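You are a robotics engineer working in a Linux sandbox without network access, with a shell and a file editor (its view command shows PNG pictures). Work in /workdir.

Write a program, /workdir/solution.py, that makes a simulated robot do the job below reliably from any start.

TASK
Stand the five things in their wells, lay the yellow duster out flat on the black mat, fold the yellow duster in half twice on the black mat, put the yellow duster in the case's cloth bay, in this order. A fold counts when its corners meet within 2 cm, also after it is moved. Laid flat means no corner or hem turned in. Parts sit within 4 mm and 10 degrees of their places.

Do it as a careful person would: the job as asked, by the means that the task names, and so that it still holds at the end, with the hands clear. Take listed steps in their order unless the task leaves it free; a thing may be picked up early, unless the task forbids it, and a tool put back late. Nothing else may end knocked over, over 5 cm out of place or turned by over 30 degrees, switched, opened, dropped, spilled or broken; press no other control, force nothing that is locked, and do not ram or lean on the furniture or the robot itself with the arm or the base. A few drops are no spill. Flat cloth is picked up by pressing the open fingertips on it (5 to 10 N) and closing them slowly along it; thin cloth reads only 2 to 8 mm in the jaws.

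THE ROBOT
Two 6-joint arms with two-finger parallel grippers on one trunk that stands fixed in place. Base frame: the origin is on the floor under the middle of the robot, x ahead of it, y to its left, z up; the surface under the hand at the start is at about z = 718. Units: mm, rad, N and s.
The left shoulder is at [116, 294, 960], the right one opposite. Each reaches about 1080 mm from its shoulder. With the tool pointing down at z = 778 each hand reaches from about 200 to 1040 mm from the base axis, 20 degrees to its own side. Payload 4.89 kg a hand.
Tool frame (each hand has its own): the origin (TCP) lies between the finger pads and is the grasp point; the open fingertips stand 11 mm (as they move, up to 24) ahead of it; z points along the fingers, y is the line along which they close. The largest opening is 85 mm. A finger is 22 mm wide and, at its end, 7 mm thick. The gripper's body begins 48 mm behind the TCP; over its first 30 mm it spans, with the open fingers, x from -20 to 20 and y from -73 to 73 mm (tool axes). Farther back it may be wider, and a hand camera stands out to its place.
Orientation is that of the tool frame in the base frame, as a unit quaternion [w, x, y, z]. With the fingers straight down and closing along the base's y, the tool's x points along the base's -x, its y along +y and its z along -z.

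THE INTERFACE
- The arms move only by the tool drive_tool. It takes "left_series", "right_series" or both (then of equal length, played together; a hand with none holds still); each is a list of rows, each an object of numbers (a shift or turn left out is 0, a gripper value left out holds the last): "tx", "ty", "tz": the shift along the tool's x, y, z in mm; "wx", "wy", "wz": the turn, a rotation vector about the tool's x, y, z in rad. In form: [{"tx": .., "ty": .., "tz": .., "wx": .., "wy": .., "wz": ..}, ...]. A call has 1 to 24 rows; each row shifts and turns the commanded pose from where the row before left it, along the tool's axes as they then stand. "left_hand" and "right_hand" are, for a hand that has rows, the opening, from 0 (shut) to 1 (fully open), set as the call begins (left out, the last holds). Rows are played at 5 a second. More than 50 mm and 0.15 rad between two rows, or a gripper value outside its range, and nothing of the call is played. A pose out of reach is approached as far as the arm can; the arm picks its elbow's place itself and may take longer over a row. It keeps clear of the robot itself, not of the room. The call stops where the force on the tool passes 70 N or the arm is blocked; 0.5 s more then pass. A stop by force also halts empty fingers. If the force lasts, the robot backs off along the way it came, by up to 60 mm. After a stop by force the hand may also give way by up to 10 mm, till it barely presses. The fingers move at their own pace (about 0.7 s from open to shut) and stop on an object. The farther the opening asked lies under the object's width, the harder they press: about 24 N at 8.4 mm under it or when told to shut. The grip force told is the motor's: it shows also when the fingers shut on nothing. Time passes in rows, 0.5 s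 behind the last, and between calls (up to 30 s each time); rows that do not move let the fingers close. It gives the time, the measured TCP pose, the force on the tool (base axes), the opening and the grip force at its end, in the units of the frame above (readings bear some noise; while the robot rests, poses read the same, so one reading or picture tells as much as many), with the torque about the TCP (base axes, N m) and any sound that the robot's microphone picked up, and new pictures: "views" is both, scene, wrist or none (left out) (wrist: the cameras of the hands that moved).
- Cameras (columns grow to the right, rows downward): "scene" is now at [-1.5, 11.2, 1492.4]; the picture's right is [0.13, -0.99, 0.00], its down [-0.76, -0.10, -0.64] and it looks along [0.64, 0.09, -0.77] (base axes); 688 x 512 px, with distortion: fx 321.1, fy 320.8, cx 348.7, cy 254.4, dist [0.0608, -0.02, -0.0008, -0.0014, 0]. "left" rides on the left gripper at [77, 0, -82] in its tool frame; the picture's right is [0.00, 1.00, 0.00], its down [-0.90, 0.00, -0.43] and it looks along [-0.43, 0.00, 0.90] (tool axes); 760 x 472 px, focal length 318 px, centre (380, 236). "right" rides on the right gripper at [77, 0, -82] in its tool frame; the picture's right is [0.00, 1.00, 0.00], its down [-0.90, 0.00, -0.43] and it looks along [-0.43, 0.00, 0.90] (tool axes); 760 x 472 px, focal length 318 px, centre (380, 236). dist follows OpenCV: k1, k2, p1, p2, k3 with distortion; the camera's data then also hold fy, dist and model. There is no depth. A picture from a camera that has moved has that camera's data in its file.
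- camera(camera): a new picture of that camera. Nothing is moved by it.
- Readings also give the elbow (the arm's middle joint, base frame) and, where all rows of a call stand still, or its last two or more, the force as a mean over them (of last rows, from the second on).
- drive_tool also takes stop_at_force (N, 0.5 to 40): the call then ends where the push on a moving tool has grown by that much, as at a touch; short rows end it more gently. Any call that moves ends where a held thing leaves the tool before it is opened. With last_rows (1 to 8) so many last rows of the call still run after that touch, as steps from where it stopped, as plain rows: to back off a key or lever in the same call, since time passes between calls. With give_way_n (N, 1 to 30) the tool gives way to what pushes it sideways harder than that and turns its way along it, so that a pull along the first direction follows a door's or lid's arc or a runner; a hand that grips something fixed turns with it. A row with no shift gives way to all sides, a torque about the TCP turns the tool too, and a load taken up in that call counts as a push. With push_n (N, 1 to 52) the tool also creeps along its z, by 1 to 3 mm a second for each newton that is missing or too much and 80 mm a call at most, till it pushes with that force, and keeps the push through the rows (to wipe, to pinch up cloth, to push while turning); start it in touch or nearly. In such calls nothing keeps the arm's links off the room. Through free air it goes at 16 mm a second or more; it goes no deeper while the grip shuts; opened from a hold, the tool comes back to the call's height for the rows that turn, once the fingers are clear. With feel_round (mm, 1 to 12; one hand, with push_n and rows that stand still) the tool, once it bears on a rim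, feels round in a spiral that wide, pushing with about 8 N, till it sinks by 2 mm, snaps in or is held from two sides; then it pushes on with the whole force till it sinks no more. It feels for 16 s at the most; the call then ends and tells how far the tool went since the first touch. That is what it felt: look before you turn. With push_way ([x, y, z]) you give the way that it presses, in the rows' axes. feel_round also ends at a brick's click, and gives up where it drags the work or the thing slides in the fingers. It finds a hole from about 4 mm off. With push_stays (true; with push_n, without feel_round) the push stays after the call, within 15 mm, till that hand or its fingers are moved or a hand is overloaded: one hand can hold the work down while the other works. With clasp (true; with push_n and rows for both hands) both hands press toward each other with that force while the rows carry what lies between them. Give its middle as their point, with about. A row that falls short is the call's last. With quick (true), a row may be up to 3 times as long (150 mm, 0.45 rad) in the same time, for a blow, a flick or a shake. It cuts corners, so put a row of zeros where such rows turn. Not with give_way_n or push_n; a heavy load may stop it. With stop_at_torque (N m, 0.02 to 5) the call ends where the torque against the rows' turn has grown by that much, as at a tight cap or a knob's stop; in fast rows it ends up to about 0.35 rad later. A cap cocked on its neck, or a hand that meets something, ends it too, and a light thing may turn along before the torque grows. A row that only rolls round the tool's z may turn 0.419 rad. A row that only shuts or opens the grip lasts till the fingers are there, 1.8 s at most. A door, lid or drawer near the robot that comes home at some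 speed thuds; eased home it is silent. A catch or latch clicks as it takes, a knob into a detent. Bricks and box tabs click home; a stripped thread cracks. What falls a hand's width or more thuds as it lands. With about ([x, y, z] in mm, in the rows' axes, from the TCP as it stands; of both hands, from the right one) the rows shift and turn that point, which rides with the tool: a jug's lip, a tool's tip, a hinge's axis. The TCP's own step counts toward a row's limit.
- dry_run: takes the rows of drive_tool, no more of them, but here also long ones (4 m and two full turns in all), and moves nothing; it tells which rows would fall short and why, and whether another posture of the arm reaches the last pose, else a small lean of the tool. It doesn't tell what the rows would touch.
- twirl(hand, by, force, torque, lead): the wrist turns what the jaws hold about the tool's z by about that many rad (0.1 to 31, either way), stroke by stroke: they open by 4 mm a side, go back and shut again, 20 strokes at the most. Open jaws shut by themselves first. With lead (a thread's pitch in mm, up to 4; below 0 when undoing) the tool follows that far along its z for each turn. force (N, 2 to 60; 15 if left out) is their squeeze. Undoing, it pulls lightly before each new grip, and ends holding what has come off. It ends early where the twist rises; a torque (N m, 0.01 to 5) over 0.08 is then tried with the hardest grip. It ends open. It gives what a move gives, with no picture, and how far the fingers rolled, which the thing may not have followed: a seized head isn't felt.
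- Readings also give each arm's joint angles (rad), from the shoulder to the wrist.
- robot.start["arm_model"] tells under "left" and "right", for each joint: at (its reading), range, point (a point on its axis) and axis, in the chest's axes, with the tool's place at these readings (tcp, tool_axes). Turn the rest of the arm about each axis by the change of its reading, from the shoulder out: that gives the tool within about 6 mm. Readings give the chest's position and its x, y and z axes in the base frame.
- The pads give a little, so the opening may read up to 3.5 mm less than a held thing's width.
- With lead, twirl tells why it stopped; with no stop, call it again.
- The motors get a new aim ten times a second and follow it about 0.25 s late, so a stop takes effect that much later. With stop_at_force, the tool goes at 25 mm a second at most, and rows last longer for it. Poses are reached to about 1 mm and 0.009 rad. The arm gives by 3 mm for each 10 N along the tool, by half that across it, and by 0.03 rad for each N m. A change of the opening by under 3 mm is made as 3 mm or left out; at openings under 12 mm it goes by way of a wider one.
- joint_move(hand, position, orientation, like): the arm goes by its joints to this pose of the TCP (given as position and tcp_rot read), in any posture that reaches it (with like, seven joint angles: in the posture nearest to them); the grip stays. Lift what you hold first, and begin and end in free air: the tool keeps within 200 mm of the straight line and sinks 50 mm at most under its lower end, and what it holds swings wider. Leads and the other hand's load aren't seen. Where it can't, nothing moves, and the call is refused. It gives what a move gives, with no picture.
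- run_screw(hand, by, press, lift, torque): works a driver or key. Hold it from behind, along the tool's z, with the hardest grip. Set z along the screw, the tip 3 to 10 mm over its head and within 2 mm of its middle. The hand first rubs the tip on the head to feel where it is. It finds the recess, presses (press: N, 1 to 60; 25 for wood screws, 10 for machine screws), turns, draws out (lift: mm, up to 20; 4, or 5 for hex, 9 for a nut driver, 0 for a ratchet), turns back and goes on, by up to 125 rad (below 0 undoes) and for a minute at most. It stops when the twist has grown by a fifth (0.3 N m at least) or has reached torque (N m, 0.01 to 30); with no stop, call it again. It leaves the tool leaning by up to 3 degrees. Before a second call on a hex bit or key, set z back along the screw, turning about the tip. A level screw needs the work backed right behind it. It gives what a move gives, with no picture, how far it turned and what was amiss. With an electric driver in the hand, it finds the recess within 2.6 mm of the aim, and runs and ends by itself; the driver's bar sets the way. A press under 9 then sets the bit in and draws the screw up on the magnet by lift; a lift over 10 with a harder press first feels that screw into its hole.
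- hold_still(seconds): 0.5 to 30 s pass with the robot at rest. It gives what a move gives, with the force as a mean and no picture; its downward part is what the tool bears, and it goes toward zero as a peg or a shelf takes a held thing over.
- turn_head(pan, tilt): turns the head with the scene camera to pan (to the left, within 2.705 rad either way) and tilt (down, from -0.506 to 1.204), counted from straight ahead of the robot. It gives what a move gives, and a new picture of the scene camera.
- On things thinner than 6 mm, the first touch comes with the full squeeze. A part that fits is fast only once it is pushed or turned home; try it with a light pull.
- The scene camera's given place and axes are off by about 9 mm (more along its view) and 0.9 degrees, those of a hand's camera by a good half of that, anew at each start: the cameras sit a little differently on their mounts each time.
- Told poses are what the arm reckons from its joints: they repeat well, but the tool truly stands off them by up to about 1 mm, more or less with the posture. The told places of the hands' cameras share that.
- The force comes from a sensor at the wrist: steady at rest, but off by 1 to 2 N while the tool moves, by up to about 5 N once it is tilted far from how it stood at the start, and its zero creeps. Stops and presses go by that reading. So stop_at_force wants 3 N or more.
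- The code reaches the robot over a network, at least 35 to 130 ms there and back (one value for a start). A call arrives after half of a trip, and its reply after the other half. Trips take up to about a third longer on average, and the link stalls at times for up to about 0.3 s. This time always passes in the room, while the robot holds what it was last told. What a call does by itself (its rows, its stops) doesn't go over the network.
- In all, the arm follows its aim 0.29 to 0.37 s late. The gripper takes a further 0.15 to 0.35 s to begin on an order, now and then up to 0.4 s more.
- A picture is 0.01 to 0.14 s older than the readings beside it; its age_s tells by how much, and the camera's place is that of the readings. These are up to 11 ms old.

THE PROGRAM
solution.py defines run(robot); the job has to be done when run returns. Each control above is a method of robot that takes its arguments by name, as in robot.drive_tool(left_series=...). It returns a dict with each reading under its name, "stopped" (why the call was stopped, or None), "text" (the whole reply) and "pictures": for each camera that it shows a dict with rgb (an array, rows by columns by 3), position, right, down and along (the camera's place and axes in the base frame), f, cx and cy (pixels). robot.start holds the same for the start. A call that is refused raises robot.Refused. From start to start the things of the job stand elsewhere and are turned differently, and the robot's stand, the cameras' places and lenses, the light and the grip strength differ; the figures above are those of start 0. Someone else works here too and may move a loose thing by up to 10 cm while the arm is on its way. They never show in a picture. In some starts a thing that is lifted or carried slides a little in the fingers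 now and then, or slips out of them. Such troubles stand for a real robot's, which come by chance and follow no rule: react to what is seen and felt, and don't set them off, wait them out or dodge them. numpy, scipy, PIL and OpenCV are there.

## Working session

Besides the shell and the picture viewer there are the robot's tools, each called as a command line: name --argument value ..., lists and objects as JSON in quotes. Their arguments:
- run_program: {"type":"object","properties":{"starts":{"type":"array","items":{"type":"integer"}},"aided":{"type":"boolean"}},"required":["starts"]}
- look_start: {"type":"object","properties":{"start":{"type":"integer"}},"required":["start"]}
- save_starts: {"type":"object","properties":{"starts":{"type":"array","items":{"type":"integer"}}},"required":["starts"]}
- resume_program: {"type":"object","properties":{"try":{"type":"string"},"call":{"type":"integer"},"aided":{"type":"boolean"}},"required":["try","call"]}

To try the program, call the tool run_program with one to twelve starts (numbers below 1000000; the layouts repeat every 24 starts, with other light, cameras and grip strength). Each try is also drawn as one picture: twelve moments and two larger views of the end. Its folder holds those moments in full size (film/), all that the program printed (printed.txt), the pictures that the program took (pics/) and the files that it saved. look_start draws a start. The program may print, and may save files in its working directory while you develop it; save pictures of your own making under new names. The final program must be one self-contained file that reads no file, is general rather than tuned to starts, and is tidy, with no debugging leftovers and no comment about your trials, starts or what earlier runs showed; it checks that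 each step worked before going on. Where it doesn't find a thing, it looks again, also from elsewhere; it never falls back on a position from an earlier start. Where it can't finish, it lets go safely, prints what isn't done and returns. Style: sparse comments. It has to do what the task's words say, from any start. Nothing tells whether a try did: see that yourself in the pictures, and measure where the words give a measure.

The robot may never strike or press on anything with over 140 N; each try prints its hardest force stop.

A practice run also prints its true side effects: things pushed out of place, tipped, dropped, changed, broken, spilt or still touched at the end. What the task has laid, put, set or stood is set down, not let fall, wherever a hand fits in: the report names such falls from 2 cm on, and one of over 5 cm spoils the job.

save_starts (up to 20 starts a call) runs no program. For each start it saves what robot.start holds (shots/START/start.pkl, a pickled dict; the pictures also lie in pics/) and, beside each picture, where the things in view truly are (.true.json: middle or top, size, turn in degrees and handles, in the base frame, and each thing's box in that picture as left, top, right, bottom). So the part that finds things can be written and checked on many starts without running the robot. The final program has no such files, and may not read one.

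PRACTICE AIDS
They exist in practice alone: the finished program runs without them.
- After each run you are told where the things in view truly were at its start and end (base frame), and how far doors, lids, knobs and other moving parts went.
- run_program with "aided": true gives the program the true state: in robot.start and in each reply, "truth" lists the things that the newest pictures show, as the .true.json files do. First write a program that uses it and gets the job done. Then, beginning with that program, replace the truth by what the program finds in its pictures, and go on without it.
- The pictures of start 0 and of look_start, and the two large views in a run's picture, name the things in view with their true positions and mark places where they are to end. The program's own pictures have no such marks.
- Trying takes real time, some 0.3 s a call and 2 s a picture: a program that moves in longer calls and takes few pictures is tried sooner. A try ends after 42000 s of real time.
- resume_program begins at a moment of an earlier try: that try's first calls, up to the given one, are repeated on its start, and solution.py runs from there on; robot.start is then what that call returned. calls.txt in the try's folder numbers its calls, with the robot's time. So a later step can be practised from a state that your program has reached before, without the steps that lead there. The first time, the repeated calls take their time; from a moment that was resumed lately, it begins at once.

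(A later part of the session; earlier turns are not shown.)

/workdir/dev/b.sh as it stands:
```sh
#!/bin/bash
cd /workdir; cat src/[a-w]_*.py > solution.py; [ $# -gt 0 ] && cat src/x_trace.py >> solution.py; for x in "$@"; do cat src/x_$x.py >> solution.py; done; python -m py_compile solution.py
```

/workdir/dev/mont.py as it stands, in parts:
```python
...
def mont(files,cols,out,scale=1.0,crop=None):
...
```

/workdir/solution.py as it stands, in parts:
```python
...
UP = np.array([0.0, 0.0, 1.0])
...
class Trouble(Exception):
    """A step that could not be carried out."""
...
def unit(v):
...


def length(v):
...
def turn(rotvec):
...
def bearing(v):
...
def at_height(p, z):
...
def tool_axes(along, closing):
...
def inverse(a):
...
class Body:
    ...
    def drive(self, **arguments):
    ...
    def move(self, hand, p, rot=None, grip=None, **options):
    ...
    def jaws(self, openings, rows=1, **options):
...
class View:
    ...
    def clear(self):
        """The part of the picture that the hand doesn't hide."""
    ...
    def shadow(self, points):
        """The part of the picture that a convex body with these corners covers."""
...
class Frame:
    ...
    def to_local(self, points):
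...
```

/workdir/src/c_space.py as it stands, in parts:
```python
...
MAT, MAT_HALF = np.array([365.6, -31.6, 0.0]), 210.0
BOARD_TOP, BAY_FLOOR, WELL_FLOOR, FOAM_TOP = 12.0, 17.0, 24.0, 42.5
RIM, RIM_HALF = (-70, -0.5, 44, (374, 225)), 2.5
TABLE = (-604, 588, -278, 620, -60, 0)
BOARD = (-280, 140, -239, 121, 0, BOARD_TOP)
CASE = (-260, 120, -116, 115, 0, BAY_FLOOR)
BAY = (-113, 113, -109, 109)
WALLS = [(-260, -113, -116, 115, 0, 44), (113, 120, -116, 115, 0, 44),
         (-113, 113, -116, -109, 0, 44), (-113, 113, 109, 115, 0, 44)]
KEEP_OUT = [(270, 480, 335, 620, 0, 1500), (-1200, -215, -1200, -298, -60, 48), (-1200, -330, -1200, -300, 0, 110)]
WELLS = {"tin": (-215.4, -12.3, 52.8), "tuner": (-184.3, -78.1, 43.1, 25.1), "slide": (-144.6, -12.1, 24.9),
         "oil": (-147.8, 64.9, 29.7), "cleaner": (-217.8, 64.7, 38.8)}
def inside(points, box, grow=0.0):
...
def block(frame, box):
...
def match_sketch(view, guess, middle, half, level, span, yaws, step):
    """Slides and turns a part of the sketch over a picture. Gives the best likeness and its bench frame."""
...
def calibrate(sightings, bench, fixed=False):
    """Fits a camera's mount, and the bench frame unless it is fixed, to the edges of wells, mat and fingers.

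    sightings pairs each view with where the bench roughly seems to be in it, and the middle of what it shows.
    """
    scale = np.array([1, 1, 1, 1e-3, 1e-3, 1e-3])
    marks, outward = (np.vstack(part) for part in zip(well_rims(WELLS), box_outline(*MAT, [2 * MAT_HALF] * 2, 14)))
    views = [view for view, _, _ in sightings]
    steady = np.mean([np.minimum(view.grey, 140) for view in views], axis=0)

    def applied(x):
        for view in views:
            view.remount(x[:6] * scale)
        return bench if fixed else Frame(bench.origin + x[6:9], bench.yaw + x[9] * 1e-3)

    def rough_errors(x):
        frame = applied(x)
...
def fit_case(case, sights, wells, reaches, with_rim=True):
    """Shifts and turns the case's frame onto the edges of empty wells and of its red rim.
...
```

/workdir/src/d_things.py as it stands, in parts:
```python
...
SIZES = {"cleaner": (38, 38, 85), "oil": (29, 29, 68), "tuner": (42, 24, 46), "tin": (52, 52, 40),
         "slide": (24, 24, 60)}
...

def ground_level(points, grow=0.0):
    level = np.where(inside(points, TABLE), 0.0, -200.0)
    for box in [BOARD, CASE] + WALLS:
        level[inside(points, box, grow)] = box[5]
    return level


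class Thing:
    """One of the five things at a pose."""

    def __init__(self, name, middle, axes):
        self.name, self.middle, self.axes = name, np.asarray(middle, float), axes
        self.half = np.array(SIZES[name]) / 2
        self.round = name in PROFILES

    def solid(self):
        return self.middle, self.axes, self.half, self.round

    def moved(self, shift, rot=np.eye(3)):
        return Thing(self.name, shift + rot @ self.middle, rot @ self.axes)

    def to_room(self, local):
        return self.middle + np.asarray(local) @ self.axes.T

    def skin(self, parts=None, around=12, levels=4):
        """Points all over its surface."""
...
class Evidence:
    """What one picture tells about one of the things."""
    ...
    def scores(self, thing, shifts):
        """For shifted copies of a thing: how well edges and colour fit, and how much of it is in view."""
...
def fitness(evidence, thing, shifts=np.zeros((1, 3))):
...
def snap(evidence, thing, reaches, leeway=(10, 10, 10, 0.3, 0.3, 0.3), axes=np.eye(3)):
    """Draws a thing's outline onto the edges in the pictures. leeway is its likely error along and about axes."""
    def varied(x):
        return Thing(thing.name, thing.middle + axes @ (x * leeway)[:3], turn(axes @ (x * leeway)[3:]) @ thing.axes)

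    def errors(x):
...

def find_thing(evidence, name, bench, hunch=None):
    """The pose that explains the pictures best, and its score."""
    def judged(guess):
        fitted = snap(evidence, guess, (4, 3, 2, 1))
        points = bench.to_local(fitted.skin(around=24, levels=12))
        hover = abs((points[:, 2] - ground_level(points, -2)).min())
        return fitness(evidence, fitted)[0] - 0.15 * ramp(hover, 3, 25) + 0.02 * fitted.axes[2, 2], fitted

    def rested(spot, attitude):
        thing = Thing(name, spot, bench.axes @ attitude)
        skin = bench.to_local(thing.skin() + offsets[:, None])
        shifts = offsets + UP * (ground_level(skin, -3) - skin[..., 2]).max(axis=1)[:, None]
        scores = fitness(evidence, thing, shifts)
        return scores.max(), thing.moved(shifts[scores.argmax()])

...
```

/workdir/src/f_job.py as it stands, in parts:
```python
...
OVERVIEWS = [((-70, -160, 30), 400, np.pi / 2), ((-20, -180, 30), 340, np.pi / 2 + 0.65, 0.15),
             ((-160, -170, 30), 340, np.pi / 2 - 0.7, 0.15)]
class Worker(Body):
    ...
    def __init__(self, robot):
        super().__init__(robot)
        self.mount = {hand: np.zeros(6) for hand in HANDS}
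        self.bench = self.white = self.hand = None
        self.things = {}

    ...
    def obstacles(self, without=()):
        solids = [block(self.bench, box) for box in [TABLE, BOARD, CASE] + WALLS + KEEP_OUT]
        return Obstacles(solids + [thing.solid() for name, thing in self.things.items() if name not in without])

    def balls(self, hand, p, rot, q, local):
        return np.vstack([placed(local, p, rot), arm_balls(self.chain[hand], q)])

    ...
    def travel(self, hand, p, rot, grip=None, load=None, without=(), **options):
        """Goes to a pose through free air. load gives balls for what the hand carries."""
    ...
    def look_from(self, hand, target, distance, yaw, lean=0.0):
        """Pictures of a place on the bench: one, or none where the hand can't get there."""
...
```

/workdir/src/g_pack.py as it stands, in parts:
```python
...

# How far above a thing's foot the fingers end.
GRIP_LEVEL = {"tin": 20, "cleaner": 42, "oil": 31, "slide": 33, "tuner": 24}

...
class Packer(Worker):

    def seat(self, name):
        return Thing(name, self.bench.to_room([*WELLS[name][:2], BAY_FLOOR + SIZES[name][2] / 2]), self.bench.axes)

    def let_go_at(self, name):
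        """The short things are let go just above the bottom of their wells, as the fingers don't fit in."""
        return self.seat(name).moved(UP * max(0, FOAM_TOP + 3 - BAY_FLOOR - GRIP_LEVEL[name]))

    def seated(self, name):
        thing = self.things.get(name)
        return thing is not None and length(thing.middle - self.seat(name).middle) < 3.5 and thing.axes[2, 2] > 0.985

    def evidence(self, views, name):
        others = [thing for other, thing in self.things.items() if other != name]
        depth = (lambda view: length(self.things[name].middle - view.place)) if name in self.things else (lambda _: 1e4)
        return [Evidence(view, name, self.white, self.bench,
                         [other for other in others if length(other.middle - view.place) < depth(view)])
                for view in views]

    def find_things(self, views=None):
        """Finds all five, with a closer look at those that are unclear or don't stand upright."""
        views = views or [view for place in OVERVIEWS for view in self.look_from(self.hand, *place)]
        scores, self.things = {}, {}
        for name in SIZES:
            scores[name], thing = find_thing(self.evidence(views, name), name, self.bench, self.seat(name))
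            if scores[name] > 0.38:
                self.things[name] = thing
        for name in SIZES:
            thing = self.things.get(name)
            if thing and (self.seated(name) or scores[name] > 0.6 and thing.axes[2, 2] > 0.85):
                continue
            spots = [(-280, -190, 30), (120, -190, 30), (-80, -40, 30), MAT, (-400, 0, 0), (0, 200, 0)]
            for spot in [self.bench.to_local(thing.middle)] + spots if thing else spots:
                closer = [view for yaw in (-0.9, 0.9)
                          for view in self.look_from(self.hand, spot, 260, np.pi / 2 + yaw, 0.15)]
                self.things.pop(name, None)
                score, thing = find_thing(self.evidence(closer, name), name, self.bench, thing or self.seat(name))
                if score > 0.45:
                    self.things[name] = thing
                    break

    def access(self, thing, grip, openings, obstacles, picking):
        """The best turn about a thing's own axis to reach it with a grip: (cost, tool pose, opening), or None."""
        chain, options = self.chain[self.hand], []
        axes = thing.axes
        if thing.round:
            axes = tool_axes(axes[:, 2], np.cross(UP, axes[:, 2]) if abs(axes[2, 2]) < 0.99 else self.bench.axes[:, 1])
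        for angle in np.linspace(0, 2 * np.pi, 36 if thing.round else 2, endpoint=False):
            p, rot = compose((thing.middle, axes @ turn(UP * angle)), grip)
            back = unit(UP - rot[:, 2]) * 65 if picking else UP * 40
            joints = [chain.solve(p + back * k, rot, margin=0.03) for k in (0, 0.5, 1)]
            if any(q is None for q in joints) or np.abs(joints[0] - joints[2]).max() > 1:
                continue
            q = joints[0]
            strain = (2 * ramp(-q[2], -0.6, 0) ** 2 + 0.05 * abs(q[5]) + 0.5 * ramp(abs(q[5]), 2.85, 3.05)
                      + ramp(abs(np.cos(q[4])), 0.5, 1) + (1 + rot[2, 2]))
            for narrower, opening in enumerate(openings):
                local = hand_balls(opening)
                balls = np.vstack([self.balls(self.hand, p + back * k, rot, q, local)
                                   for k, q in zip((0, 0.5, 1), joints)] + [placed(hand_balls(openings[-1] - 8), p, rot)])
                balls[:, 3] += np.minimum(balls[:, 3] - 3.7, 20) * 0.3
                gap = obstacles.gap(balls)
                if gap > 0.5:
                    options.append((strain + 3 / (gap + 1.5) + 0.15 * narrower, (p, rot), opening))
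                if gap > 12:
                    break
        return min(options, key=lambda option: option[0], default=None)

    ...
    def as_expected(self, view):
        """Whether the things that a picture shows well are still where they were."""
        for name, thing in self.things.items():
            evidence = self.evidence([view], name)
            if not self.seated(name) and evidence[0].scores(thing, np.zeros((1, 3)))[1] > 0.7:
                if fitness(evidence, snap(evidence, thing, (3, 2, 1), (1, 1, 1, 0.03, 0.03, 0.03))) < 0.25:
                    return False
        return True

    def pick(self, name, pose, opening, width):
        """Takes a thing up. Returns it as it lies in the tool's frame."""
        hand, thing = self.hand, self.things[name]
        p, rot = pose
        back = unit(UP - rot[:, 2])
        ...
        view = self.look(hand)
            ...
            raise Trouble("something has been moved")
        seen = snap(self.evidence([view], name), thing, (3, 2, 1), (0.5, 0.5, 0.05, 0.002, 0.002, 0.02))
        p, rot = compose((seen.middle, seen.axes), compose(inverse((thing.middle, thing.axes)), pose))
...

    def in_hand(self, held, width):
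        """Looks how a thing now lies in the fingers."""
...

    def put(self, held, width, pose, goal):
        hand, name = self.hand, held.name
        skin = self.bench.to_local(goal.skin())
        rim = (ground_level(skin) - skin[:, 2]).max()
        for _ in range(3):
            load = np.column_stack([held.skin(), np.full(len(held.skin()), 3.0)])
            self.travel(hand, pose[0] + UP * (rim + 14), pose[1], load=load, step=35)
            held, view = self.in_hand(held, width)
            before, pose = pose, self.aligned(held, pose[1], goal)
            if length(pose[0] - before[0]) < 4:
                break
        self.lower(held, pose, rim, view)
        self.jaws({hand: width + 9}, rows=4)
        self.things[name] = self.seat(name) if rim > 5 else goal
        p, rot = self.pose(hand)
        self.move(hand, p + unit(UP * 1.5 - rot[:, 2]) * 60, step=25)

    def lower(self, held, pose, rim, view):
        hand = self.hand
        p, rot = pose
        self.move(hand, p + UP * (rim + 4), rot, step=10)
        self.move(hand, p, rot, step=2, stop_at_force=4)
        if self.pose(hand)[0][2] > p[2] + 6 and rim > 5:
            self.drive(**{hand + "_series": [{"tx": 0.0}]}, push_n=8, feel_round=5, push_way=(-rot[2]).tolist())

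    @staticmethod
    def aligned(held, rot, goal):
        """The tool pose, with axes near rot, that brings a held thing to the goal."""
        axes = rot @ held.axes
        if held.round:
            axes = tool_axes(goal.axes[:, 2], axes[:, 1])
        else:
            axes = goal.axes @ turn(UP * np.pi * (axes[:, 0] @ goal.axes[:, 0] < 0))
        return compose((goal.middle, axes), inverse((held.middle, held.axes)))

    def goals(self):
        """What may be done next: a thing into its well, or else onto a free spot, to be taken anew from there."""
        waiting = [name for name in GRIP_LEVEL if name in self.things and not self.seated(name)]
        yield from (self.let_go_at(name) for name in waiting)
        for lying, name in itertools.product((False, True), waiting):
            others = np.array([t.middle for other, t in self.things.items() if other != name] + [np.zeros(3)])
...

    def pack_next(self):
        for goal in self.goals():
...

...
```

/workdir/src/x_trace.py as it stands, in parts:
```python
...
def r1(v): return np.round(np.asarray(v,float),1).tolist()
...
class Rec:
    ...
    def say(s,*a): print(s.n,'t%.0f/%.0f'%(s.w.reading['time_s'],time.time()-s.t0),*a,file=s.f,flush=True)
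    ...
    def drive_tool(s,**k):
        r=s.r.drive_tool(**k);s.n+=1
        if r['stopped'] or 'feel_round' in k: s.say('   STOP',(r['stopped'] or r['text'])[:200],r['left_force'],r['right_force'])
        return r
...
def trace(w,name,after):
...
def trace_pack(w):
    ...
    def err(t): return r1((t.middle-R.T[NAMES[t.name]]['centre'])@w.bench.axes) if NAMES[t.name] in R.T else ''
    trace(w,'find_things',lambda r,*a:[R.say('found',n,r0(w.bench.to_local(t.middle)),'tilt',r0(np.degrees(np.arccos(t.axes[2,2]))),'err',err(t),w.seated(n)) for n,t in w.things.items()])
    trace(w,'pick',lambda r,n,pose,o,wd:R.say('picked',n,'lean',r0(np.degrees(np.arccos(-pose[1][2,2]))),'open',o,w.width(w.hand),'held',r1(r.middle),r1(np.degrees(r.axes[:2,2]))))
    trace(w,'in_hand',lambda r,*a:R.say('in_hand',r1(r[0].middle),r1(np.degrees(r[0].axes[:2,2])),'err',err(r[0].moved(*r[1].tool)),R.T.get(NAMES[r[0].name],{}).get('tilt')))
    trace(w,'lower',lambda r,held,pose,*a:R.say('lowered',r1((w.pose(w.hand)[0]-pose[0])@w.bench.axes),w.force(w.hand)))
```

```bash
cd /workdir && python - <<'E'
s=open('src/c_space.py').read()
s=s.replace("RIM, RIM_HALF = (-70, -0.5, 44, (374, 225)), 2.5","RIM, RIM_HALF = (-68.5, 0.2, 44.5, (374.4, 223.3)), 0.9")
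s=s.replace("CASE = (-260, 120, -116, 115, 0, BAY_FLOOR)","CASE = (-258, 121, -115, 115, 0, BAY_FLOOR)")
s=s.replace('''WALLS = [(-260, -113, -116, 115, 0, 44), (113, 120, -116, 115, 0, 44),
         (-113, 113, -116, -109, 0, 44), (-113, 113, 109, 115, 0, 44)]''','''WALLS = [(-258, -113, -115, 115, 0, 44), (113, 121, -115, 115, 0, 44),
         (-113, 113, -115, -109, 0, 44), (-113, 113, 109, 115, 0, 44)]''')
open('src/c_space.py','w').write(s)

s=open('src/d_things.py').read()
i=s.index("def ground_level");j=s.index("class Thing")
s=s[:i]+s[j:]
s=s.replace('''    """One of the five things at a pose."""

    def __init__(self, name, middle, axes):
        self.name, self.middle, self.axes = name, np.asarray(middle, float), axes
''','''    """One of the five things at a pose, with its foot sunk by so much in a well."""

    def __init__(self, name, middle, axes, sunk=0.0):
        self.name, self.middle, self.axes, self.sunk = name, np.asarray(middle, float), axes, sunk
''')
s=s.replace('''        return self.middle + np.asarray(local) @ self.axes.T
''','''        return self.middle + np.maximum(local, [-np.inf, -np.inf, self.sunk - self.half[2]]) @ self.axes.T
''')
s=s.replace('''        return Thing(thing.name, thing.middle + axes @ (x * leeway)[:3], turn(axes @ (x * leeway)[3:]) @ thing.axes)
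''','''        shift, spin = (x * leeway).reshape(2, 3) @ axes.T
        return Thing(thing.name, thing.middle + shift, turn(spin) @ thing.axes, thing.sunk)
''')
s=s.replace('''def find_thing(evidence, name, bench, hunch=None):
    """The pose that explains the pictures best, and its score."""''','''def find_thing(evidence, name, bench, clearance, hunch=None):
    """The pose that explains the pictures best, and its score. clearance gives heights over what is underneath."""''')
s=s.replace('''        points = bench.to_local(fitted.skin(around=24, levels=12))
        hover = abs((points[:, 2] - ground_level(points, -2)).min())
''','''        hover = abs(clearance(fitted.skin(around=24, levels=12), -2).min())
''')
s=s.replace('''        skin = bench.to_local(thing.skin() + offsets[:, None])
        shifts = offsets + UP * (ground_level(skin, -3) - skin[..., 2]).max(axis=1)[:, None]
''','''        shifts = offsets - UP * clearance(thing.skin() + offsets[:, None], -3).min(axis=1)[:, None]
''')
open('src/d_things.py','w').write(s)

s=open('src/f_job.py').read()
s=s.replace("self.bench = self.white = self.hand = None","self.bench = self.case = self.white = self.hand = None")
s=s.replace('''        solids = [block(self.bench, box) for box in [TABLE, BOARD, CASE] + WALLS + KEEP_OUT]
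''','''        solids = [block(self.bench, box) for box in [TABLE, BOARD] + KEEP_OUT]
        solids += [block(self.case or self.bench, box) for box in [CASE] + WALLS]
''')
s=s.replace('''    def balls(self''','''    def clearance(self, points, grow=0.0):
        """How high points are over the table, the board or the case."""
        on_bench, on_case = self.bench.to_local(points), self.case.to_local(points)
        level = np.where(inside(on_bench, TABLE), 0.0, -200.0)
        level[inside(on_bench, BOARD, grow)] = BOARD_TOP
        for box in [CASE] + WALLS:
            level[inside(on_case, box, grow)] = box[5]
        return on_bench[..., 2] - level

    def balls(self''')
s=s.replace('''        views = [view for view, _, _ in sightings]
''','''        self.case = self.bench
        views = [view for view, _, _ in sightings]
''')
open('src/f_job.py','w').write(s)

s=open('src/g_pack.py').read()
s=s.replace('GRIP_LEVEL = {"tin": 20, "cleaner": 42, "oil": 31, "slide": 33, "tuner": 24}','GRIP_LEVEL = {"tin": 21.5, "cleaner": 42, "oil": 31, "slide": 33, "tuner": 24}')
i=s.index("    def seat(self");j=s.index("    def access(self")
s=s[:i]+'''    def seat(self, name):
        middle = self.case.to_room([*WELLS[name][:2], WELL_FLOOR + SIZES[name][2] / 2])
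        return Thing(name, middle, self.case.axes, FOAM_TOP - WELL_FLOOR)

    def seated(self, name):
        return name in self.things and self.things[name].sunk > 0

    def evidence(self, views, name, thing=None):
        others = [other for other in self.things.values() if other.name != name]
        return [Evidence(view, name, self.white, self.bench,
                         [other for other in others
                          if not thing or length(other.middle - view.place) < length(thing.middle - view.place)])
                for view in views]

    def find_case(self, views):
        sights = [(view, view.clear) for view in views]
        case, share = fit_case(self.case, sights, [], (9, 4, 2))
        if share < 0.7:
            _, case = match_sketch(views[0], self.case, RIM[:2], (195, 120), FOAM_TOP, 130,
                                   np.radians(np.arange(-36, 37, 3)), 4)
            case, share = fit_case(case, sights, [], (9, 4, 2))
        if share < 0.4:
            raise Trouble("the case is not to be seen")
        self.case = case

    def find_things(self, views=None):
        """Finds all five, with a closer look at those that are unclear or don't stand upright."""
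        places = WELL_VIEWS if all(map(self.seated, SIZES)) else OVERVIEWS + WELL_VIEWS[:1]
        views = views or [view for place in places for view in self.look_from(self.hand, *place)]
        self.find_case(views)
        scores, self.things = {}, {name: self.seat(name) for name in SIZES if self.seated(name)}
        for name in SIZES:
            scores[name] = self.find(views, name)
        for name in SIZES:
            thing = self.things.get(name)
            if thing and (self.seated(name) or scores[name] > 0.6 and thing.axes[2, 2] > 0.85):
                continue
            spots = [(-280, -190, 30), (120, -190, 30), (-80, -40, 30), MAT, (-400, 0, 0), (0, 200, 0)]
            for spot in [self.bench.to_local(thing.middle)] + spots if thing else spots:
                closer = [view for yaw in (-0.9, 0.9)
                          for view in self.look_from(self.hand, spot, 260, np.pi / 2 + yaw, 0.15)]
                if closer and self.find(closer, name) > 0.45:
                    break

    def find(self, views, name):
        """Looks for a thing in its well first, then anywhere. Returns how well what it found fits."""
        hunch, thing = self.things.pop(name, None), self.seat(name)
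        evidence = self.evidence(views, name, thing)
        score = fitness(evidence, snap(evidence, thing, (3, 2, 1), (0.3, 0.3, 0.1, 0.003, 0.003, 0.003)))[0]
        if score < 0.47:
            hunch = hunch and Thing(name, hunch.middle, hunch.axes)
            free = find_thing(self.evidence(views, name), name, self.bench, self.clearance, hunch)
            score, thing = free if free[0] > score else (score, thing)
        if score > 0.38:
            self.things[name] = thing
        return score

'''+s[j:]
s=s.replace('''            evidence = self.evidence([view], name)
            if not''','''            evidence = self.evidence([view], name, thing)
            if not''')
s=s.replace("seen = snap(self.evidence([view], name), thing,","seen = snap(self.evidence([view], name, thing), thing,")
i=s.index("    def put(self");j=s.index("    @staticmethod")
s=s[:i]+'''    def put(self, held, width, pose, goal):
        """Carries a thing to its goal and sets it down there, or else on a free spot."""
        hand, name = self.hand, held.name
        for attempt in range(8):
            if attempt == 5:
                goal, pose = self.refuge(held, width)
            load = np.column_stack([held.skin(), np.full(len(held.skin()), 3.0)])
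            try:
                self.travel(hand, pose[0] + UP * (goal.sunk + 24), pose[1], load=load, step=35)
            except Trouble:
                continue
            self.jaws({hand: width - 12})
            held, view = self.in_hand(held, width)
            goal = self.well_in(view, held) if goal.sunk else goal
            before, pose = pose, self.aligned(held, pose[1], goal)
            if length(pose[0] - before[0]) < 6 and self.lower(pose, goal.sunk):
                break
        else:
            self.move(hand, at_height(self.pose(hand)[0], self.bench.origin[2] + 30), stop_at_force=6)
            goal = held.moved(*self.pose(hand))
        self.jaws({hand: width + 9}, rows=4)
        self.things[name] = goal
        p, rot = self.pose(hand)
        self.move(hand, p + unit(UP * 1.5 - rot[:, 2]) * 60, step=25)

    def well_in(self, view, held):
        """The seat for a held thing, as the picture from above its well shows it."""
        usable = view.clear.copy()
        for thing in [*self.things.values(), held.moved(*view.tool)]:
            usable &= ~ndimage.binary_dilation(view.shadow(thing.skin(around=24)), iterations=2)
        empty = [name for name in WELLS if not self.seated(name)]
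        case, share = fit_case(self.case, [(view, usable)], empty, (7, 3.5, 2))
        if share > 0.4:
            self.case = fit_case(case, [(view, usable)], [held.name], (2.5, 1.5), with_rim=False)[0]
        else:
            self.find_case([view])
        return self.seat(held.name)

    def lower(self, pose, depth):
        """Lowers what is held to a pose, feeling for the hole if it meets the rim. Returns whether it got there."""
        hand, (p, rot) = self.hand, pose
        self.move(hand, p + UP * (depth + 5), rot, step=10)
        self.move(hand, p - UP * 3, rot, step=2.5, stop_at_force=7)
        if depth and self.pose(hand)[0][2] > p[2] + 4:
            self.drive(**{hand + "_series": [{"tx": 0.0}]}, push_n=8, feel_round=4, push_way=(-rot[2]).tolist())
        if self.pose(hand)[0][2] < p[2] + (4 if depth else 8):
            return True
        self.move(hand, self.pose(hand)[0] + UP * 25, step=10)
        return False

'''+s[j:]
i=s.index("    def goals(self");j=s.index("    def pack_next")
s=s[:i]+'''    def free_spots(self, thing, lying):
        """Poses on the board, clear of the rest, that stand a thing up or lay it with its top toward the arm."""
        others = np.array([other.middle for other in self.things.values() if other.name != thing.name] + [0 * UP])
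        places = self.bench.to_room([(x, -185, BOARD_TOP) for x in range(-130, 81, 35)])
        places = places[~inside(self.case.to_local(places), CASE, 45)]
        for place in sorted(places, key=lambda p: -length(others - p).min())[:4]:
            axes = self.bench.axes
            if lying and abs(thing.axes[2, 2]) < 0.7:
                axes = turn(UP * (bearing(self.chain[self.hand].base - place) - bearing(thing.axes[:, 2]))) @ thing.axes
                axes = tool_axes(at_height(axes[:, 2], 0), axes[:, 1])
            if length(others - place).min() > 70:
                yield Thing(thing.name, place - UP * Thing(thing.name, 0 * UP, axes).skin(around=36)[:, 2].min(), axes)

    def refuge(self, held, width):
        """A free spot for a held thing, and the tool's pose there."""
        grip, now = inverse((held.middle, held.axes)), held.moved(*self.pose(self.hand))
        for goal in itertools.chain(self.free_spots(now, False), self.free_spots(now, True)):
            place = self.access(goal, grip, [width + 10], self.obstacles(), False)
            if place:
                return goal, place[1]
        raise Trouble(f"there is no place to set the {held.name} down")

    def goals(self):
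        """What may be done next: a thing into its well, or else onto a free spot, to be taken anew from there."""
        waiting = [name for name in GRIP_LEVEL if name in self.things and not self.seated(name)]
        yield from map(self.seat, waiting)
        for lying, name in itertools.product((False, True), waiting):
            yield from self.free_spots(self.things[name], lying)

'''+s[j:]
s=s.replace('''# How far above''','''WELL_VIEWS = [((-170, 0, 60), 270, 2.9), ((-170, 0, 60), 270, 1.7)]
# How far above''')
open('src/g_pack.py','w').write(s)
s=open('src/x_trace.py').read()
s=s.replace("lambda r,held,pose,*a:R.say('lowered',","lambda r,pose,*a:R.say('lowered',r,")
s=s.replace("""(r['stopped'] or r['text'])[:200],""","""('feel ' if 'feel_round' in k else '')+(r['stopped'] or 'none')[11:70],r1(np.subtract(r['left_position'],s.w.reading['left_position'])),""")
s=s.replace("""    trace(w,'find_things',lambda r,*a:[R.say('found',n,""","""    trace(w,'well_in',lambda r,*a:R.say('well',r1(w.bench.to_local(r.middle)[:2]-WELLS[r.name][:2]),r1(np.degrees(w.case.yaw-w.bench.yaw))))
    trace(w,'find',lambda r,v,n:[R.say('found',n,round(r,2),""").replace("for n,t in w.things.items()])","for t in [w.things[n]]] if n in w.things else R.say('not found',n,round(r,2)))")
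open('src/x_trace.py','w').write(s)
E
dev/b.sh pack; sed -i '0,/for _ in range(10):/s//for _ in range(4):/' solution.py
```

```text
(no output)
```

run_program --starts '[1,10,14,19,21,22]' --aided true

```text
start 1: the program ran to its end; ended at 192 s after 90 calls; force stops 0; side effects: none; picture: runs/022_start1/film.png
truly, at the start (base frame, mm): brass slide middle [921.0, 581.0, 752.0], turned 139.0 degrees; fret paste tin middle [671.0, 387.0, 749.0], turned -62.0 degrees; pocket tuner middle [992.0, 571.0, 757.0], turned -122.0 degrees; gloss cleaner bottle middle [768.0, 341.0, 777.0], turned -168.0 degrees; string oil bottle middle [937.0, 476.0, 768.0], turned 126.0 degrees; yellow duster middle [596.0, 69.0, 739.0], its own corners [[538.0, 1.0, 723.0], [576.0, 108.0, 725.0], [702.0, 145.0, 723.0], [600.0, -1.0, 723.0]], 30% lying open; black mat top [602.0, 47.0, 722.0], turned 39.0 degrees; case's cloth bay top [908.0, 249.0, 739.0], turned -141.0 degrees; coiled lead middle [841.0, -261.0, 1282.0], turned -141.0 degrees; coiled lead middle [833.0, -395.0, 1132.0], turned -51.0 degrees
truly, at the end (base frame, mm): brass slide middle [1014.0, 349.0, 776.0], turned 168.0 degrees; fret paste tin middle [1069.0, 392.0, 766.0], turned -163.0 degrees; pocket tuner middle [1003.0, 425.0, 769.0], turned -141.0 degrees; gloss cleaner bottle middle [1119.0, 334.0, 789.0], turned 31.0 degrees; string oil bottle middle [1065.0, 291.0, 780.0], turned 157.0 degrees; yellow duster middle [596.0, 69.0, 739.0], its own corners [[538.0, 1.0, 723.0], [576.0, 108.0, 725.0], [702.0, 145.0, 723.0], [600.0, -1.0, 723.0]], 30% lying open; black mat top [602.0, 47.0, 722.0], turned 39.0 degrees; case's cloth bay top [908.0, 249.0, 739.0], turned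 -141.0 degrees; care case middle [962.0, 293.0, 750.0], turned -141.0 degrees; care case job board middle [926.0, 338.0, 728.0], turned -141.0 degrees; coiled lead middle [833.0, -395.0, 1132.0], turned -51.0 degrees
truly, parts that move: cassette winder crank turns from 0 (shut) to 360 (open) degrees: -0 at the start, -0 to -0 on the way, -0 at the end

start 10: the program ran to its end; ended at 385 s after 172 calls; force stops 0; side effects: care slide on the floor; picture: runs/022_start10/film.png
truly, at the start (base frame, mm): brass slide middle [834.0, 573.0, 736.0], turned 44.0 degrees; fret paste tin middle [882.0, 501.0, 756.0], turned 38.0 degrees; pocket tuner middle [697.0, 338.0, 759.0], turned 93.0 degrees; gloss cleaner bottle middle [796.0, 436.0, 779.0], turned 2.0 degrees; string oil bottle middle [789.0, 506.0, 758.0], turned 136.0 degrees; yellow duster middle [594.0, -8.0, 740.0], its own corners [[532.0, -71.0, 725.0], [583.0, 14.0, 725.0], [712.0, 58.0, 725.0], [588.0, -93.0, 725.0]], 28% lying open; black mat top [599.0, 9.0, 724.0], turned 44.0 degrees; case's cloth bay top [883.0, 241.0, 741.0], turned -136.0 degrees; coiled lead middle [868.0, -273.0, 1284.0], turned -136.0 degrees; coiled lead middle [874.0, -407.0, 1134.0], turned -46.0 degrees
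truly, at the end (base frame, mm): brass slide middle [648.0, 628.0, 16.0], turned 126.0 degrees; fret paste tin middle [1029.0, 401.0, 768.0], turned 137.0 degrees; gloss cleaner bottle middle [1084.0, 347.0, 791.0], turned -9.0 degrees; string oil bottle middle [1034.0, 297.0, 782.0], turned 128.0 degrees; yellow duster middle [594.0, -8.0, 740.0], its own corners [[532.0, -71.0, 725.0], [583.0, 14.0, 725.0], [712.0, 58.0, 725.0], [588.0, -93.0, 725.0]], 28% lying open; black mat top [599.0, 9.0, 724.0], turned 44.0 degrees; care case job board middle [893.0, 331.0, 730.0], turned -136.0 degrees; coiled lead middle [874.0, -407.0, 1134.0], turned -46.0 degrees; care case middle [933.0, 290.0, 752.0], turned -136.0 degrees
truly, parts that move: cassette winder crank turns from 0 (shut) to 360 (open) degrees: -0 at the start, -0 to -0 on the way, -0 at the end
Looking again: the slide slipped from the fingers.
Looking again: something has been moved.
Looking again: something has been moved.
Looking again: something has been moved.
Traceback (most recent call last):
  File "solution.py", line 1310, in run
    try: w.pack(w.survey())
         ~~~~~~^^^^^^^^^^^^
  File "solution.py", line 1272, in pack
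    raise Trouble("not in its well: " + ", ".join(name for name in SIZES if not self.seated(name)))
<run_path>.Trouble: not in its well: tuner, slide

start 14: the program ran to its end; ended at 220 s after 101 calls; force stops 0; side effects: none; picture: runs/022_start14/film.png
truly, at the start (base frame, mm): brass slide middle [685.0, 492.0, 757.0], turned 50.0 degrees; fret paste tin middle [902.0, 676.0, 754.0], turned -24.0 degrees; pocket tuner middle [708.0, 426.0, 762.0], turned -50.0 degrees; gloss cleaner bottle middle [602.0, 275.0, 746.0], turned -42.0 degrees; string oil bottle middle [596.0, 395.0, 761.0], turned -109.0 degrees; yellow duster middle [556.0, 22.0, 745.0], its own corners [[504.0, -52.0, 728.0], [566.0, -3.0, 740.0], [670.0, 103.0, 728.0], [574.0, -70.0, 728.0]], 30% lying open; black mat top [593.0, 56.0, 727.0], turned 48.0 degrees; case's cloth bay top [862.0, 305.0, 744.0], turned -132.0 degrees; coiled lead middle [894.0, -343.0, 1137.0], turned -42.0 degrees; coiled lead middle [880.0, -209.0, 1287.0], turned -132.0 degrees
truly, at the end (base frame, mm): brass slide middle [950.0, 420.0, 781.0], turned 90.0 degrees; fret paste tin middle [997.0, 474.0, 771.0], turned -74.0 degrees; pocket tuner middle [927.0, 496.0, 774.0], turned -132.0 degrees; gloss cleaner bottle middle [1055.0, 424.0, 794.0], turned 20.0 degrees; string oil bottle middle [1009.0, 371.0, 785.0], turned -119.0 degrees; yellow duster middle [556.0, 22.0, 745.0], its own corners [[504.0, -52.0, 728.0], [566.0, -3.0, 740.0], [670.0, 103.0, 728.0], [574.0, -70.0, 728.0]], 30% lying open; case's cloth bay top [862.0, 305.0, 744.0], turned -132.0 degrees; care case middle [909.0, 357.0, 755.0], turned -132.0 degrees; care case job board middle [865.0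, 396.0, 733.0], turned -132.0 degrees; hand microphone middle [814.0, 804.0, 782.0], turned 52.0 degrees
truly, parts that move: cassette winder crank turns from 0 (shut) to 360 (open) degrees: -0 at the start, -0 to -0 on the way, -0 at the end

start 19: the program ran to its end; ended at 192 s after 90 calls; force stops 0; side effects: none; picture: runs/022_start19/film.png
truly, at the start (base frame, mm): brass slide middle [828.0, 182.0, 759.0], turned -76.0 degrees; fret paste tin middle [875.0, 287.0, 749.0], turned -55.0 degrees; pocket tuner middle [709.0, 140.0, 752.0], turned 137.0 degrees; gloss cleaner bottle middle [1013.0, 349.0, 760.0], turned -85.0 degrees; string oil bottle middle [697.0, 60.0, 763.0], turned 64.0 degrees; yellow duster middle [600.0, -179.0, 733.0], its own corners [[518.0, -243.0, 718.0], [579.0, -145.0, 718.0], [731.0, -124.0, 718.0], [604.0, -278.0, 718.0]], 32% lying open; black mat top [574.0, -197.0, 717.0], turned 39.0 degrees; case's cloth bay top [879.0, 7.0, 734.0], turned -141.0 degrees; care case job board middle [897.0, 96.0, 723.0], turned -141.0 degrees
truly, at the end (base frame, mm): brass slide middle [983.0, 107.0, 771.0], turned -56.0 degrees; fret paste tin middle [1039.0, 152.0, 761.0], turned -65.0 degrees; pocket tuner middle [973.0, 184.0, 764.0], turned 39.0 degrees; gloss cleaner bottle middle [1089.0, 92.0, 784.0], turned -146.0 degrees; string oil bottle middle [1034.0, 50.0, 775.0], turned 75.0 degrees; yellow duster middle [600.0, -179.0, 733.0], its own corners [[518.0, -243.0, 718.0], [579.0, -145.0, 718.0], [731.0, -124.0, 718.0], [604.0, -278.0, 718.0]], 32% lying open; black mat top [574.0, -197.0, 717.0], turned 39.0 degrees; case's cloth bay top [879.0, 7.0, 734.0], turned -141.0 degrees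; care case middle [933.0, 51.0, 745.0], turned -141.0 degrees; care case job board middle [897.0, 96.0, 723.0], turned -141.0 degrees; coiled lead middle [808.0, -638.0, 1127.0], turned -51.0 degrees; coiled lead middle [815.0, -504.0, 1277.0], turned -141.0 degrees
truly, parts that move: cassette winder crank turns from 0 (shut) to 360 (open) degrees: -0 at the start, -0 to -0 on the way, -0 at the end

start 21: the program ran to its end; ended at 305 s after 141 calls; force stops 0; side effects: none; picture: runs/022_start21/film.png
truly, at the start (base frame, mm): brass slide middle [898.0, 610.0, 763.0], turned -149.0 degrees; fret paste tin middle [603.0, 427.0, 748.0], turned -18.0 degrees; pocket tuner middle [954.0, 676.0, 742.0], turned 29.0 degrees; gloss cleaner bottle middle [793.0, 587.0, 776.0], turned -112.0 degrees; string oil bottle middle [742.0, 537.0, 767.0], turned 43.0 degrees; yellow duster middle [609.0, 66.0, 737.0], its own corners [[575.0, -16.0, 722.0], [602.0, 87.0, 722.0], [706.0, 147.0, 722.0], [647.0, -24.0, 722.0]], 30% lying open; black mat top [605.0, 84.0, 721.0], turned 50.0 degrees; case's cloth bay top [864.0, 343.0, 738.0], turned -130.0 degrees
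truly, at the end (base frame, mm): brass slide middle [944.0, 465.0, 775.0], turned -98.0 degrees; fret paste tin middle [990.0, 520.0, 765.0], turned -121.0 degrees; pocket tuner middle [919.0, 537.0, 768.0], turned -131.0 degrees; gloss cleaner bottle middle [1051.0, 471.0, 788.0], turned -126.0 degrees; string oil bottle middle [1007.0, 417.0, 779.0], turned 16.0 degrees; yellow duster middle [609.0, 66.0, 737.0], its own corners [[575.0, -16.0, 722.0], [602.0, 87.0, 722.0], [706.0, 147.0, 722.0], [647.0, -24.0, 722.0]], 30% lying open; black mat top [605.0, 84.0, 721.0], turned 50.0 degrees; case's cloth bay top [862.0, 345.0, 738.0], turned -130.0 degrees; care case middle [907.0, 399.0, 749.0], turned -130.0 degrees; care case job board middle [864.0, 434.0, 727.0], turned -130.0 degrees
truly, parts that move: cassette winder crank turns from 0 (shut) to 360 (open) degrees: -0 at the start, -0 to -0 on the way, -0 at the end

start 22: the program ran to its end; ended at 269 s after 126 calls; force stops 0; side effects: none; picture: runs/022_start22/film.png
truly, at the start (base frame, mm): brass slide middle [817.0, 674.0, 752.0], turned 73.0 degrees; fret paste tin middle [695.0, 428.0, 754.0], turned 113.0 degrees; pocket tuner middle [922.0, 660.0, 757.0], turned 13.0 degrees; gloss cleaner bottle middle [778.0, 503.0, 777.0], turned 126.0 degrees; string oil bottle middle [822.0, 705.0, 736.0], turned 55.0 degrees; yellow duster middle [580.0, 124.0, 741.0], its own corners [[522.0, 68.0, 723.0], [581.0, 135.0, 725.0], [696.0, 190.0, 723.0], [562.0, 54.0, 723.0]], 29% lying open; black mat top [595.0, 128.0, 722.0], turned 45.0 degrees; case's cloth bay top [876.0, 363.0, 739.0], turned -135.0 degrees; coiled lead middle [874.0, -285.0, 1132.0], turned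 -45.0 degrees; coiled lead middle [867.0, -151.0, 1282.0], turned -135.0 degrees
truly, at the end (base frame, mm): brass slide middle [970.0, 474.0, 776.0], turned 33.0 degrees; fret paste tin middle [1020.0, 523.0, 766.0], turned 134.0 degrees; pocket tuner middle [952.0, 549.0, 769.0], turned 46.0 degrees; gloss cleaner bottle middle [1075.0, 471.0, 789.0], turned 137.0 degrees; string oil bottle middle [1026.0, 422.0, 780.0], turned -108.0 degrees; yellow duster middle [580.0, 124.0, 741.0], its own corners [[522.0, 68.0, 723.0], [581.0, 135.0, 725.0], [696.0, 190.0, 723.0], [562.0, 54.0, 723.0]], 29% lying open; case's cloth bay top [876.0, 363.0, 739.0], turned -135.0 degrees; care case middle [925.0, 412.0, 750.0], turned -135.0 degrees; care case job board middle [884.0, 453.0, 728.0], turned -135.0 degrees; hand microphone middle [854.0, 864.0, 776.0], turned 49.0 degrees
truly, parts that move: cassette winder crank turns from 0 (shut) to 360 (open) degrees: -0 at the start, -0 to -0 on the way, -0 at the end
```

```bash
cd /workdir && for d in runs/022_*; do echo $d; grep -v picked $d/trace.txt | cut -c1-130| sed 's/(left hand): the force on the tool changed by as much//' | tail -42; done | head -120
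```

```text
runs/022_start1
16 t27/40 found cleaner 0.75 [52, -158, 55] tilt 0 err [-0.5, -0.2, 0.5] False
16 t27/47 found oil 0.68 [-164, -159, 48] tilt 0 err [-0.9, -0.2, 1.8] False
16 t27/67 found tuner 0.72 [-266, -200, 37] tilt 1 err [-0.9, -0.7, 1.8] False
16 t27/81 found tin 0.6 [100, -255, 28] tilt 20 err [-0.5, -0.4, 1.5] False
16 t27/94 found slide 0.66 [-216, -251, 32] tilt 0 err [0.3, -0.2, 2.3] False
26 t72/137 in_hand [13.1, 0.0, 20.3] [-32.5, -0.1] err [0.6, -0.1, 0.7] 1
26 t72/137 well [0.6, 0.1] -0.1
28 t73/142    STOP row 11 (left hand): the force on the tool changed by as muc [0.5, -0.2, -22.5] [0.8, -0.1, 1.4] [-0.9, -0.5, -0
28 t76/142 lowered True [0.0, 0.7, 0.9] [ 0.8 -0.1  1.4]
40 t103/174 in_hand [-14.4, 0.1, 18.4] [42.0, 0.1] err [-0.0, -0.9, -0.6] 0
40 t103/174 well [0.8, 1.1] -0.1
42 t105/179    STOP row 11 (left hand): the force on the tool changed by as muc [0.1, 1.8, -24.1] [2.7, -1.1, 2.6] [-0.5, -0.7, -0
42 t108/179 lowered True [-0.4, -0.7, -0.4] [ 2.7 -1.1  2.6]
54 t131/202 in_hand [9.7, 0.1, 18.9] [-33.7, 0.0] err [0.9, -0.9, 1.9] 0
54 t131/202 well [0.4, 0.0] 0.1
56 t132/207    STOP row 11 (left hand): the force on the tool changed by as muc [0.2, 0.2, -21.9] [1.9, -1.2, 1.9] [-0.1, -0.2, -0
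56 t135/207 lowered True [-0.2, -0.1, 1.8] [ 1.9 -1.2  1.9]
67 t155/230 in_hand [4.7, -0.0, 29.1] [-11.9, -0.0] err [0.7, -0.3, 1.2] 0
67 t155/230 well [0.5, -0.0] 0.0
69 t156/236    STOP row 11 (left hand): the force on the tool changed by as muc [0.4, -1.0, -23.5] [0.5, 0.2, 1.4] [-0.2, -0.7, -0
69 t159/236 lowered True [-0.3, 0.8, 0.9] [0.5 0.2 1.4]
80 t178/257 in_hand [8.7, 0.2, 26.4] [-23.7, -0.0] err [-0.8, 0.1, 0.6] 1
80 t178/257 well [0.3, 0.0] 0.1
82 t182/264 lowered True [-0.2, 0.2, 0.7] [2.4 2.1 5.9]
90 t192/275 found cleaner 0.71 [-219, 64, 66] tilt 0 err [-0.9, -1.7, -0.2] True
90 t192/275 found oil 0.78 [-149, 64, 58] tilt 0 err [0.1, -1.4, 0.3] True
90 t192/275 found tuner 0.83 [-185, -79, 47] tilt 0 err [-1.2, -1.0, 0.3] True
90 t192/275 found tin 0.52 [-216, -13, 44] tilt 0 err [-1.3, -2.2, 0.3] True
90 t192/275 found slide 0.64 [-145, -13, 54] tilt 0 err [-0.3, -1.2, 0.3] True
90 t192/275 end
runs/022_start10
16 t25/101 found slide 0.58 [-196, -271, 12] tilt 92 err [0.6, 0.1, 0.4] False
22 t58/128 found slide 0.63 [-197, -271, 12] tilt 91 err [0.2, -0.0, 0.5] False
31 t78/151 in_hand [8.1, -0.0, 20.7] [-23.2, 0.1] err [0.7, -0.6, 0.0] 2
31 t78/151 well [0.2, -0.4] -0.1
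33 t83/156 lowered True [-0.9, 0.5, 1.1] [-0.2 -0.7  2.6]
44 t103/178 in_hand [11.7, -0.0, 21.2] [-33.7, -0.0] err [0.1, -0.1, -0.4] 1
44 t103/179 well [0.6, -0.5] 0.0
46 t108/184 lowered True [0.3, -0.1, -0.4] [3.  0.7 3.3]
57 t126/204 in_hand [6.2, 0.1, 21.5] [-22.0, -0.0] err [0.6, -0.7, 0.1] 0
57 t126/204 well [0.3, -0.6] 0.1
59 t131/209 lowered True [-0.1, 0.7, -0.0] [-0.9  0.6  3. ]
68 t150/233    STOP row 5 (left hand): the held thing left the tool; the comman [17.2, -31.1, 44.7] [0.6, 0.8, -1.0] [-0.1, -0.1, 
69 t152/234 TROUBLE in in_hand the slide slipped from the fingers
82 t173/254 found cleaner 0.71 [-218, 64, 66] tilt 0 err [-0.5, -1.5, -0.3] True
82 t173/255 found oil 0.77 [-148, 64, 58] tilt 0 err [-1.2, -1.9, 0.2] True
82 t173/259 found tuner 0.82 [65, -200, 37] tilt 1 err [0.0, -1.0, 1.9] False
82 t173/260 found tin 0.57 [-216, -13, 44] tilt 0 err [0.6, -1.5, 0.2] True
82 t173/265 not found slide 0.21
88 t195/287 not found slide 0.29
94 t208/302 found slide 0.46 [135, 41, 28] tilt 73 err [237.6, 481.2, 736.5] False
96 t215/311 TROUBLE in pick something has been moved
108 t231/327 found cleaner 0.7 [-218, 64, 66] tilt 0 err [-0.3, -1.4, -0.3] True
108 t231/327 found oil 0.77 [-148, 64, 58] tilt 0 err [-1.0, -1.7, 0.2] True
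108 t231/332 found tuner 0.83 [65, -199, 36] tilt 1 err [0.1, -0.7, 1.5] False
108 t231/332 found tin 0.56 [-215, -13, 44] tilt 0 err [0.9, -1.3, 0.2] True
108 t231/337 not found slide 0.21
114 t253/358 not found slide 0.28
120 t266/372 found slide 0.46 [135, 40, 29] tilt 76 err [237.6, 480.6, 737.1] False
122 t272/379 TROUBLE in pick something has been moved
134 t289/396 found cleaner 0.71 [-218, 64, 66] tilt 0 err [-0.4, -1.0, -0.3] True
134 t289/396 found oil 0.77 [-148, 65, 58] tilt 0 err [-1.1, -1.4, 0.2] True
134 t289/400 found tuner 0.82 [65, -199, 36] tilt 1 err [0.1, -0.5, 1.5] False
134 t289/400 found tin 0.56 [-216, -13, 44] tilt 0 err [0.7, -0.9, 0.2] True
134 t289/406 not found slide 0.22
140 t310/425 not found slide 0.29
146 t323/439 found slide 0.43 [134, 43, 23] tilt 86 err [235.9, 482.9, 731.6] False
152 t336/453 found slide 0.44 [333, 49, 11] tilt 91 err [434.8, 489.0, 718.9] False
158 t350/468 not found slide 0.27
164 t364/482 not found slide 0.31
170 t377/495 found slide 0.42 [272, 34, 34] tilt 36 err [374.4, 474.8, 742.4] False
172 t385/504 TROUBLE in pick something has been moved
172 t385/504 end
runs/022_start14
16 t27/39 found cleaner 0.77 [196, -172, 19] tilt 89 err [-1.3, 0.8, -0.6] False
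16 t27/47 found oil 0.77 [112, -257, 34] tilt 0 err [0.2, 0.3, -0.3] False
16 t27/66 found tuner 0.83 [14, -194, 36] tilt 1 err [-0.1, 0.7, 0.5] False
16 t27/95 found tin 0.51 [-302, -219, 26] tilt 15 err [-0.1, 0.2, -1.3] False
16 t27/104 found slide 0.72 [-20, -257, 31] tilt 0 err [-0.2, -0.0, 0.2] False
22 t62/133 found cleaner 0.8 [196, -172, 19] tilt 88 err [-1.3, 0.9, -0.6] False
28 t74/146 found tin 0.6 [-301, -219, 26] tilt 17 err [0.3, 0.1, -1.8] False
37 t92/166 in_hand [8.7, -0.1, 21.2] [-23.0, 0.0] err [-0.1, 0.5, -0.0] 1
37 t92/166 well [0.1, 0.0] -0.0
39 t93/171    STOP row 11 (left hand): the force on the tool changed by as muc [1.5, 0.3, -22.9] [1.1, -0.8, 0.3] [0.5, 0.6, -0.3]
39 t96/171 lowered True [-0.6, 0.3, 0.9] [ 1.1 -0.8  0.3]
52 t129/206 in_hand [7.6, 0.0, 22.9] [-34.0, -0.0] err [-0.7, 1.1, -1.1] 2
52 t129/206 well [-0.1, 0.5] 0.1
54 t133/212 lowered True [-0.4, -0.1, 0.3] [ 0.7 -0.7  3.6]
65 t155/235 in_hand [3.4, -0.0, 22.4] [-11.4, 0.0] err [0.2, 0.2, -0.6] 0
65 t155/235 well [0.3, -0.1] 0.1
67 t159/240 lowered True [0.4, 0.3, 0.4] [-0.3 -0.7  3.3]
78 t179/263 in_hand [0.3, 0.1, 27.3] [0.4, 0.0] err [-0.1, -0.5, -0.2] 0
78 t179/263 well [0.1, -0.3] 0.1
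80 t183/268 lowered True [0.5, 0.3, 0.7] [-1.8 -0.1  5.4]
91 t203/292 in_hand [-0.9, -0.0, 24.9] [1.5, 0.0] err [0.4, 0.5, -1.7] 0
91 t203/292 well [0.0, -0.4] 0.2
93 t207/298 lowered True [-0.4, 0.1, -0.3] [ 0.2 -2.6  4.6]
101 t220/311 found cleaner 0.68 [-219, 65, 66] tilt 0 err [-2.1, 1.3, -1.1] True
101 t220/311 found oil 0.68 [-149, 66, 58] tilt 0 err [-2.3, 0.6, -0.6] True
101 t220/311 found tuner 0.83 [-185, -78, 47] tilt 0 err [0.1, 2.0, -0.6] True
101 t220/312 found tin 0.51 [-216, -12, 44] tilt 0 err [-0.9, 0.9, -0.6] True
101 t220/312 found slide 0.6 [-146, -11, 54] tilt 0 err [-1.7, 0.3, -0.6] True
101 t220/312 end
runs/022_start19
16 t24/30 found cleaner 0.66 [-319, -182, 42] tilt 0 err [0.5, 0.2, -0.2] False
16 t24/36 found oil 0.69 [109, -154, 46] tilt 0 err [0.2, 0.9, 1.0] False
16 t24/53 found tuner 0.86 [49, -210, 36] tilt 0 err [-0.1, 0.4, 1.1] False
16 t24/79 found tin 0.6 [-173, -220, 32] tilt 1 err [0.0, 0.7, 0.3] False
16 t24/102 found slide 0.73 [-70, -168, 42] tilt 0 err [-0.1, 0.5, 1.0] False
25 t68/141 in_hand [12.2, -0.0, 19.8] [-33.2, 0.0] err [-0.3, 0.4, 0.5] 2
25 t68/141 well [0.1, -0.5] -0.1
27 t72/147 lowered True [-0.4, 0.1, 0.4] [1.7 0.2 3.9]
40 t103/182 in_hand [-8.3, 0.1, 24.0] [41.7, 0.1] err [0.3, -0.1, -0.5] 0
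40 t103/182 well [0.5, 1.3] 0.1
42 t107/188 lowered True [0.2, -0.0, -0.8] [-0.6  0.7  3. ]
54 t131/214 in_hand [8.8, 0.1, 20.6] [-33.0, -0.0] err [0.2, 0.0, -0.0] 1
54 t131/214 well [0.1, -0.3] 0.1
56 t135/220 lowered True [0.3, 0.0, -0.5] [ 2.5 -0.1  5.1]
67 t153/242 in_hand [8.9, 0.1, 27.9] [-22.5, -0.1] err [0.3, 0.4, -0.3] 1
```

```bash
cd /workdir && grep -n "picked\|left the" runs/022_start10/trace.txt; grep -h "feel\|lowered False\|TROUBLE\|left the" runs/022_start{19,21,22}/trace.txt | cut -c1-150; sed -n '64,70p' runs/022_start10/calls.txt | cut -c1-250; ls runs/022_start10/pics/*left.png | sed -n '13,18p'; python - <<'E'
import sys;sys.path.insert(0,'dev')
from mont import mont
import glob
f=sorted(glob.glob('runs/022_start10/pics/*left.png'))
mont([f[7],f[14],f[15],f[16]],2,'dev/m1.png',0.7)
E
```

```text
7:28 t73/144 picked tin lean 24 open 78 52.0 held [7.8, -0.2, 21.0] [-23.2, -0.0]
11:41 t98/172 picked cleaner lean 36 open 64 37.2 held [11.8, -0.4, 19.9] [-33.8, 0.2]
15:54 t122/199 picked oil lean 24 open 55 28.3 held [5.9, -0.8, 20.5] [-22.9, 0.4]
19:67 t150/230 picked slide lean 23 open 50 23.2 held [-12.9, 0.1, 22.9] [-52.3, 0.2]
20:68 t150/233    STOP row 5 (left hand): the held thing left the tool; the comman [17.2, -31.1, 44.7] [0.6, 0.8, -1.0] [-0.1, -0.1, 0.2]
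127 t268/392    STOP feel row 1 (left hand): it sank and bears again, or is held from [-0.3, 6.8, -7.0] [-0.5, 0.9, 1.0] [0.1, -0.3, -1.1]
64 145.2 s drive_tool
65 146.8 s drive_tool
66 148.4 s drive_tool
67 149.8 s drive_tool
68 151.3 s drive_tool
69 152.2 s drive_tool
70 157.7 s drive_tool
runs/022_start10/pics/064_left.png
runs/022_start10/pics/073_left.png
runs/022_start10/pics/081_left.png
runs/022_start10/pics/093_left.png
runs/022_start10/pics/096_left.png
runs/022_start10/pics/100_left.png
```

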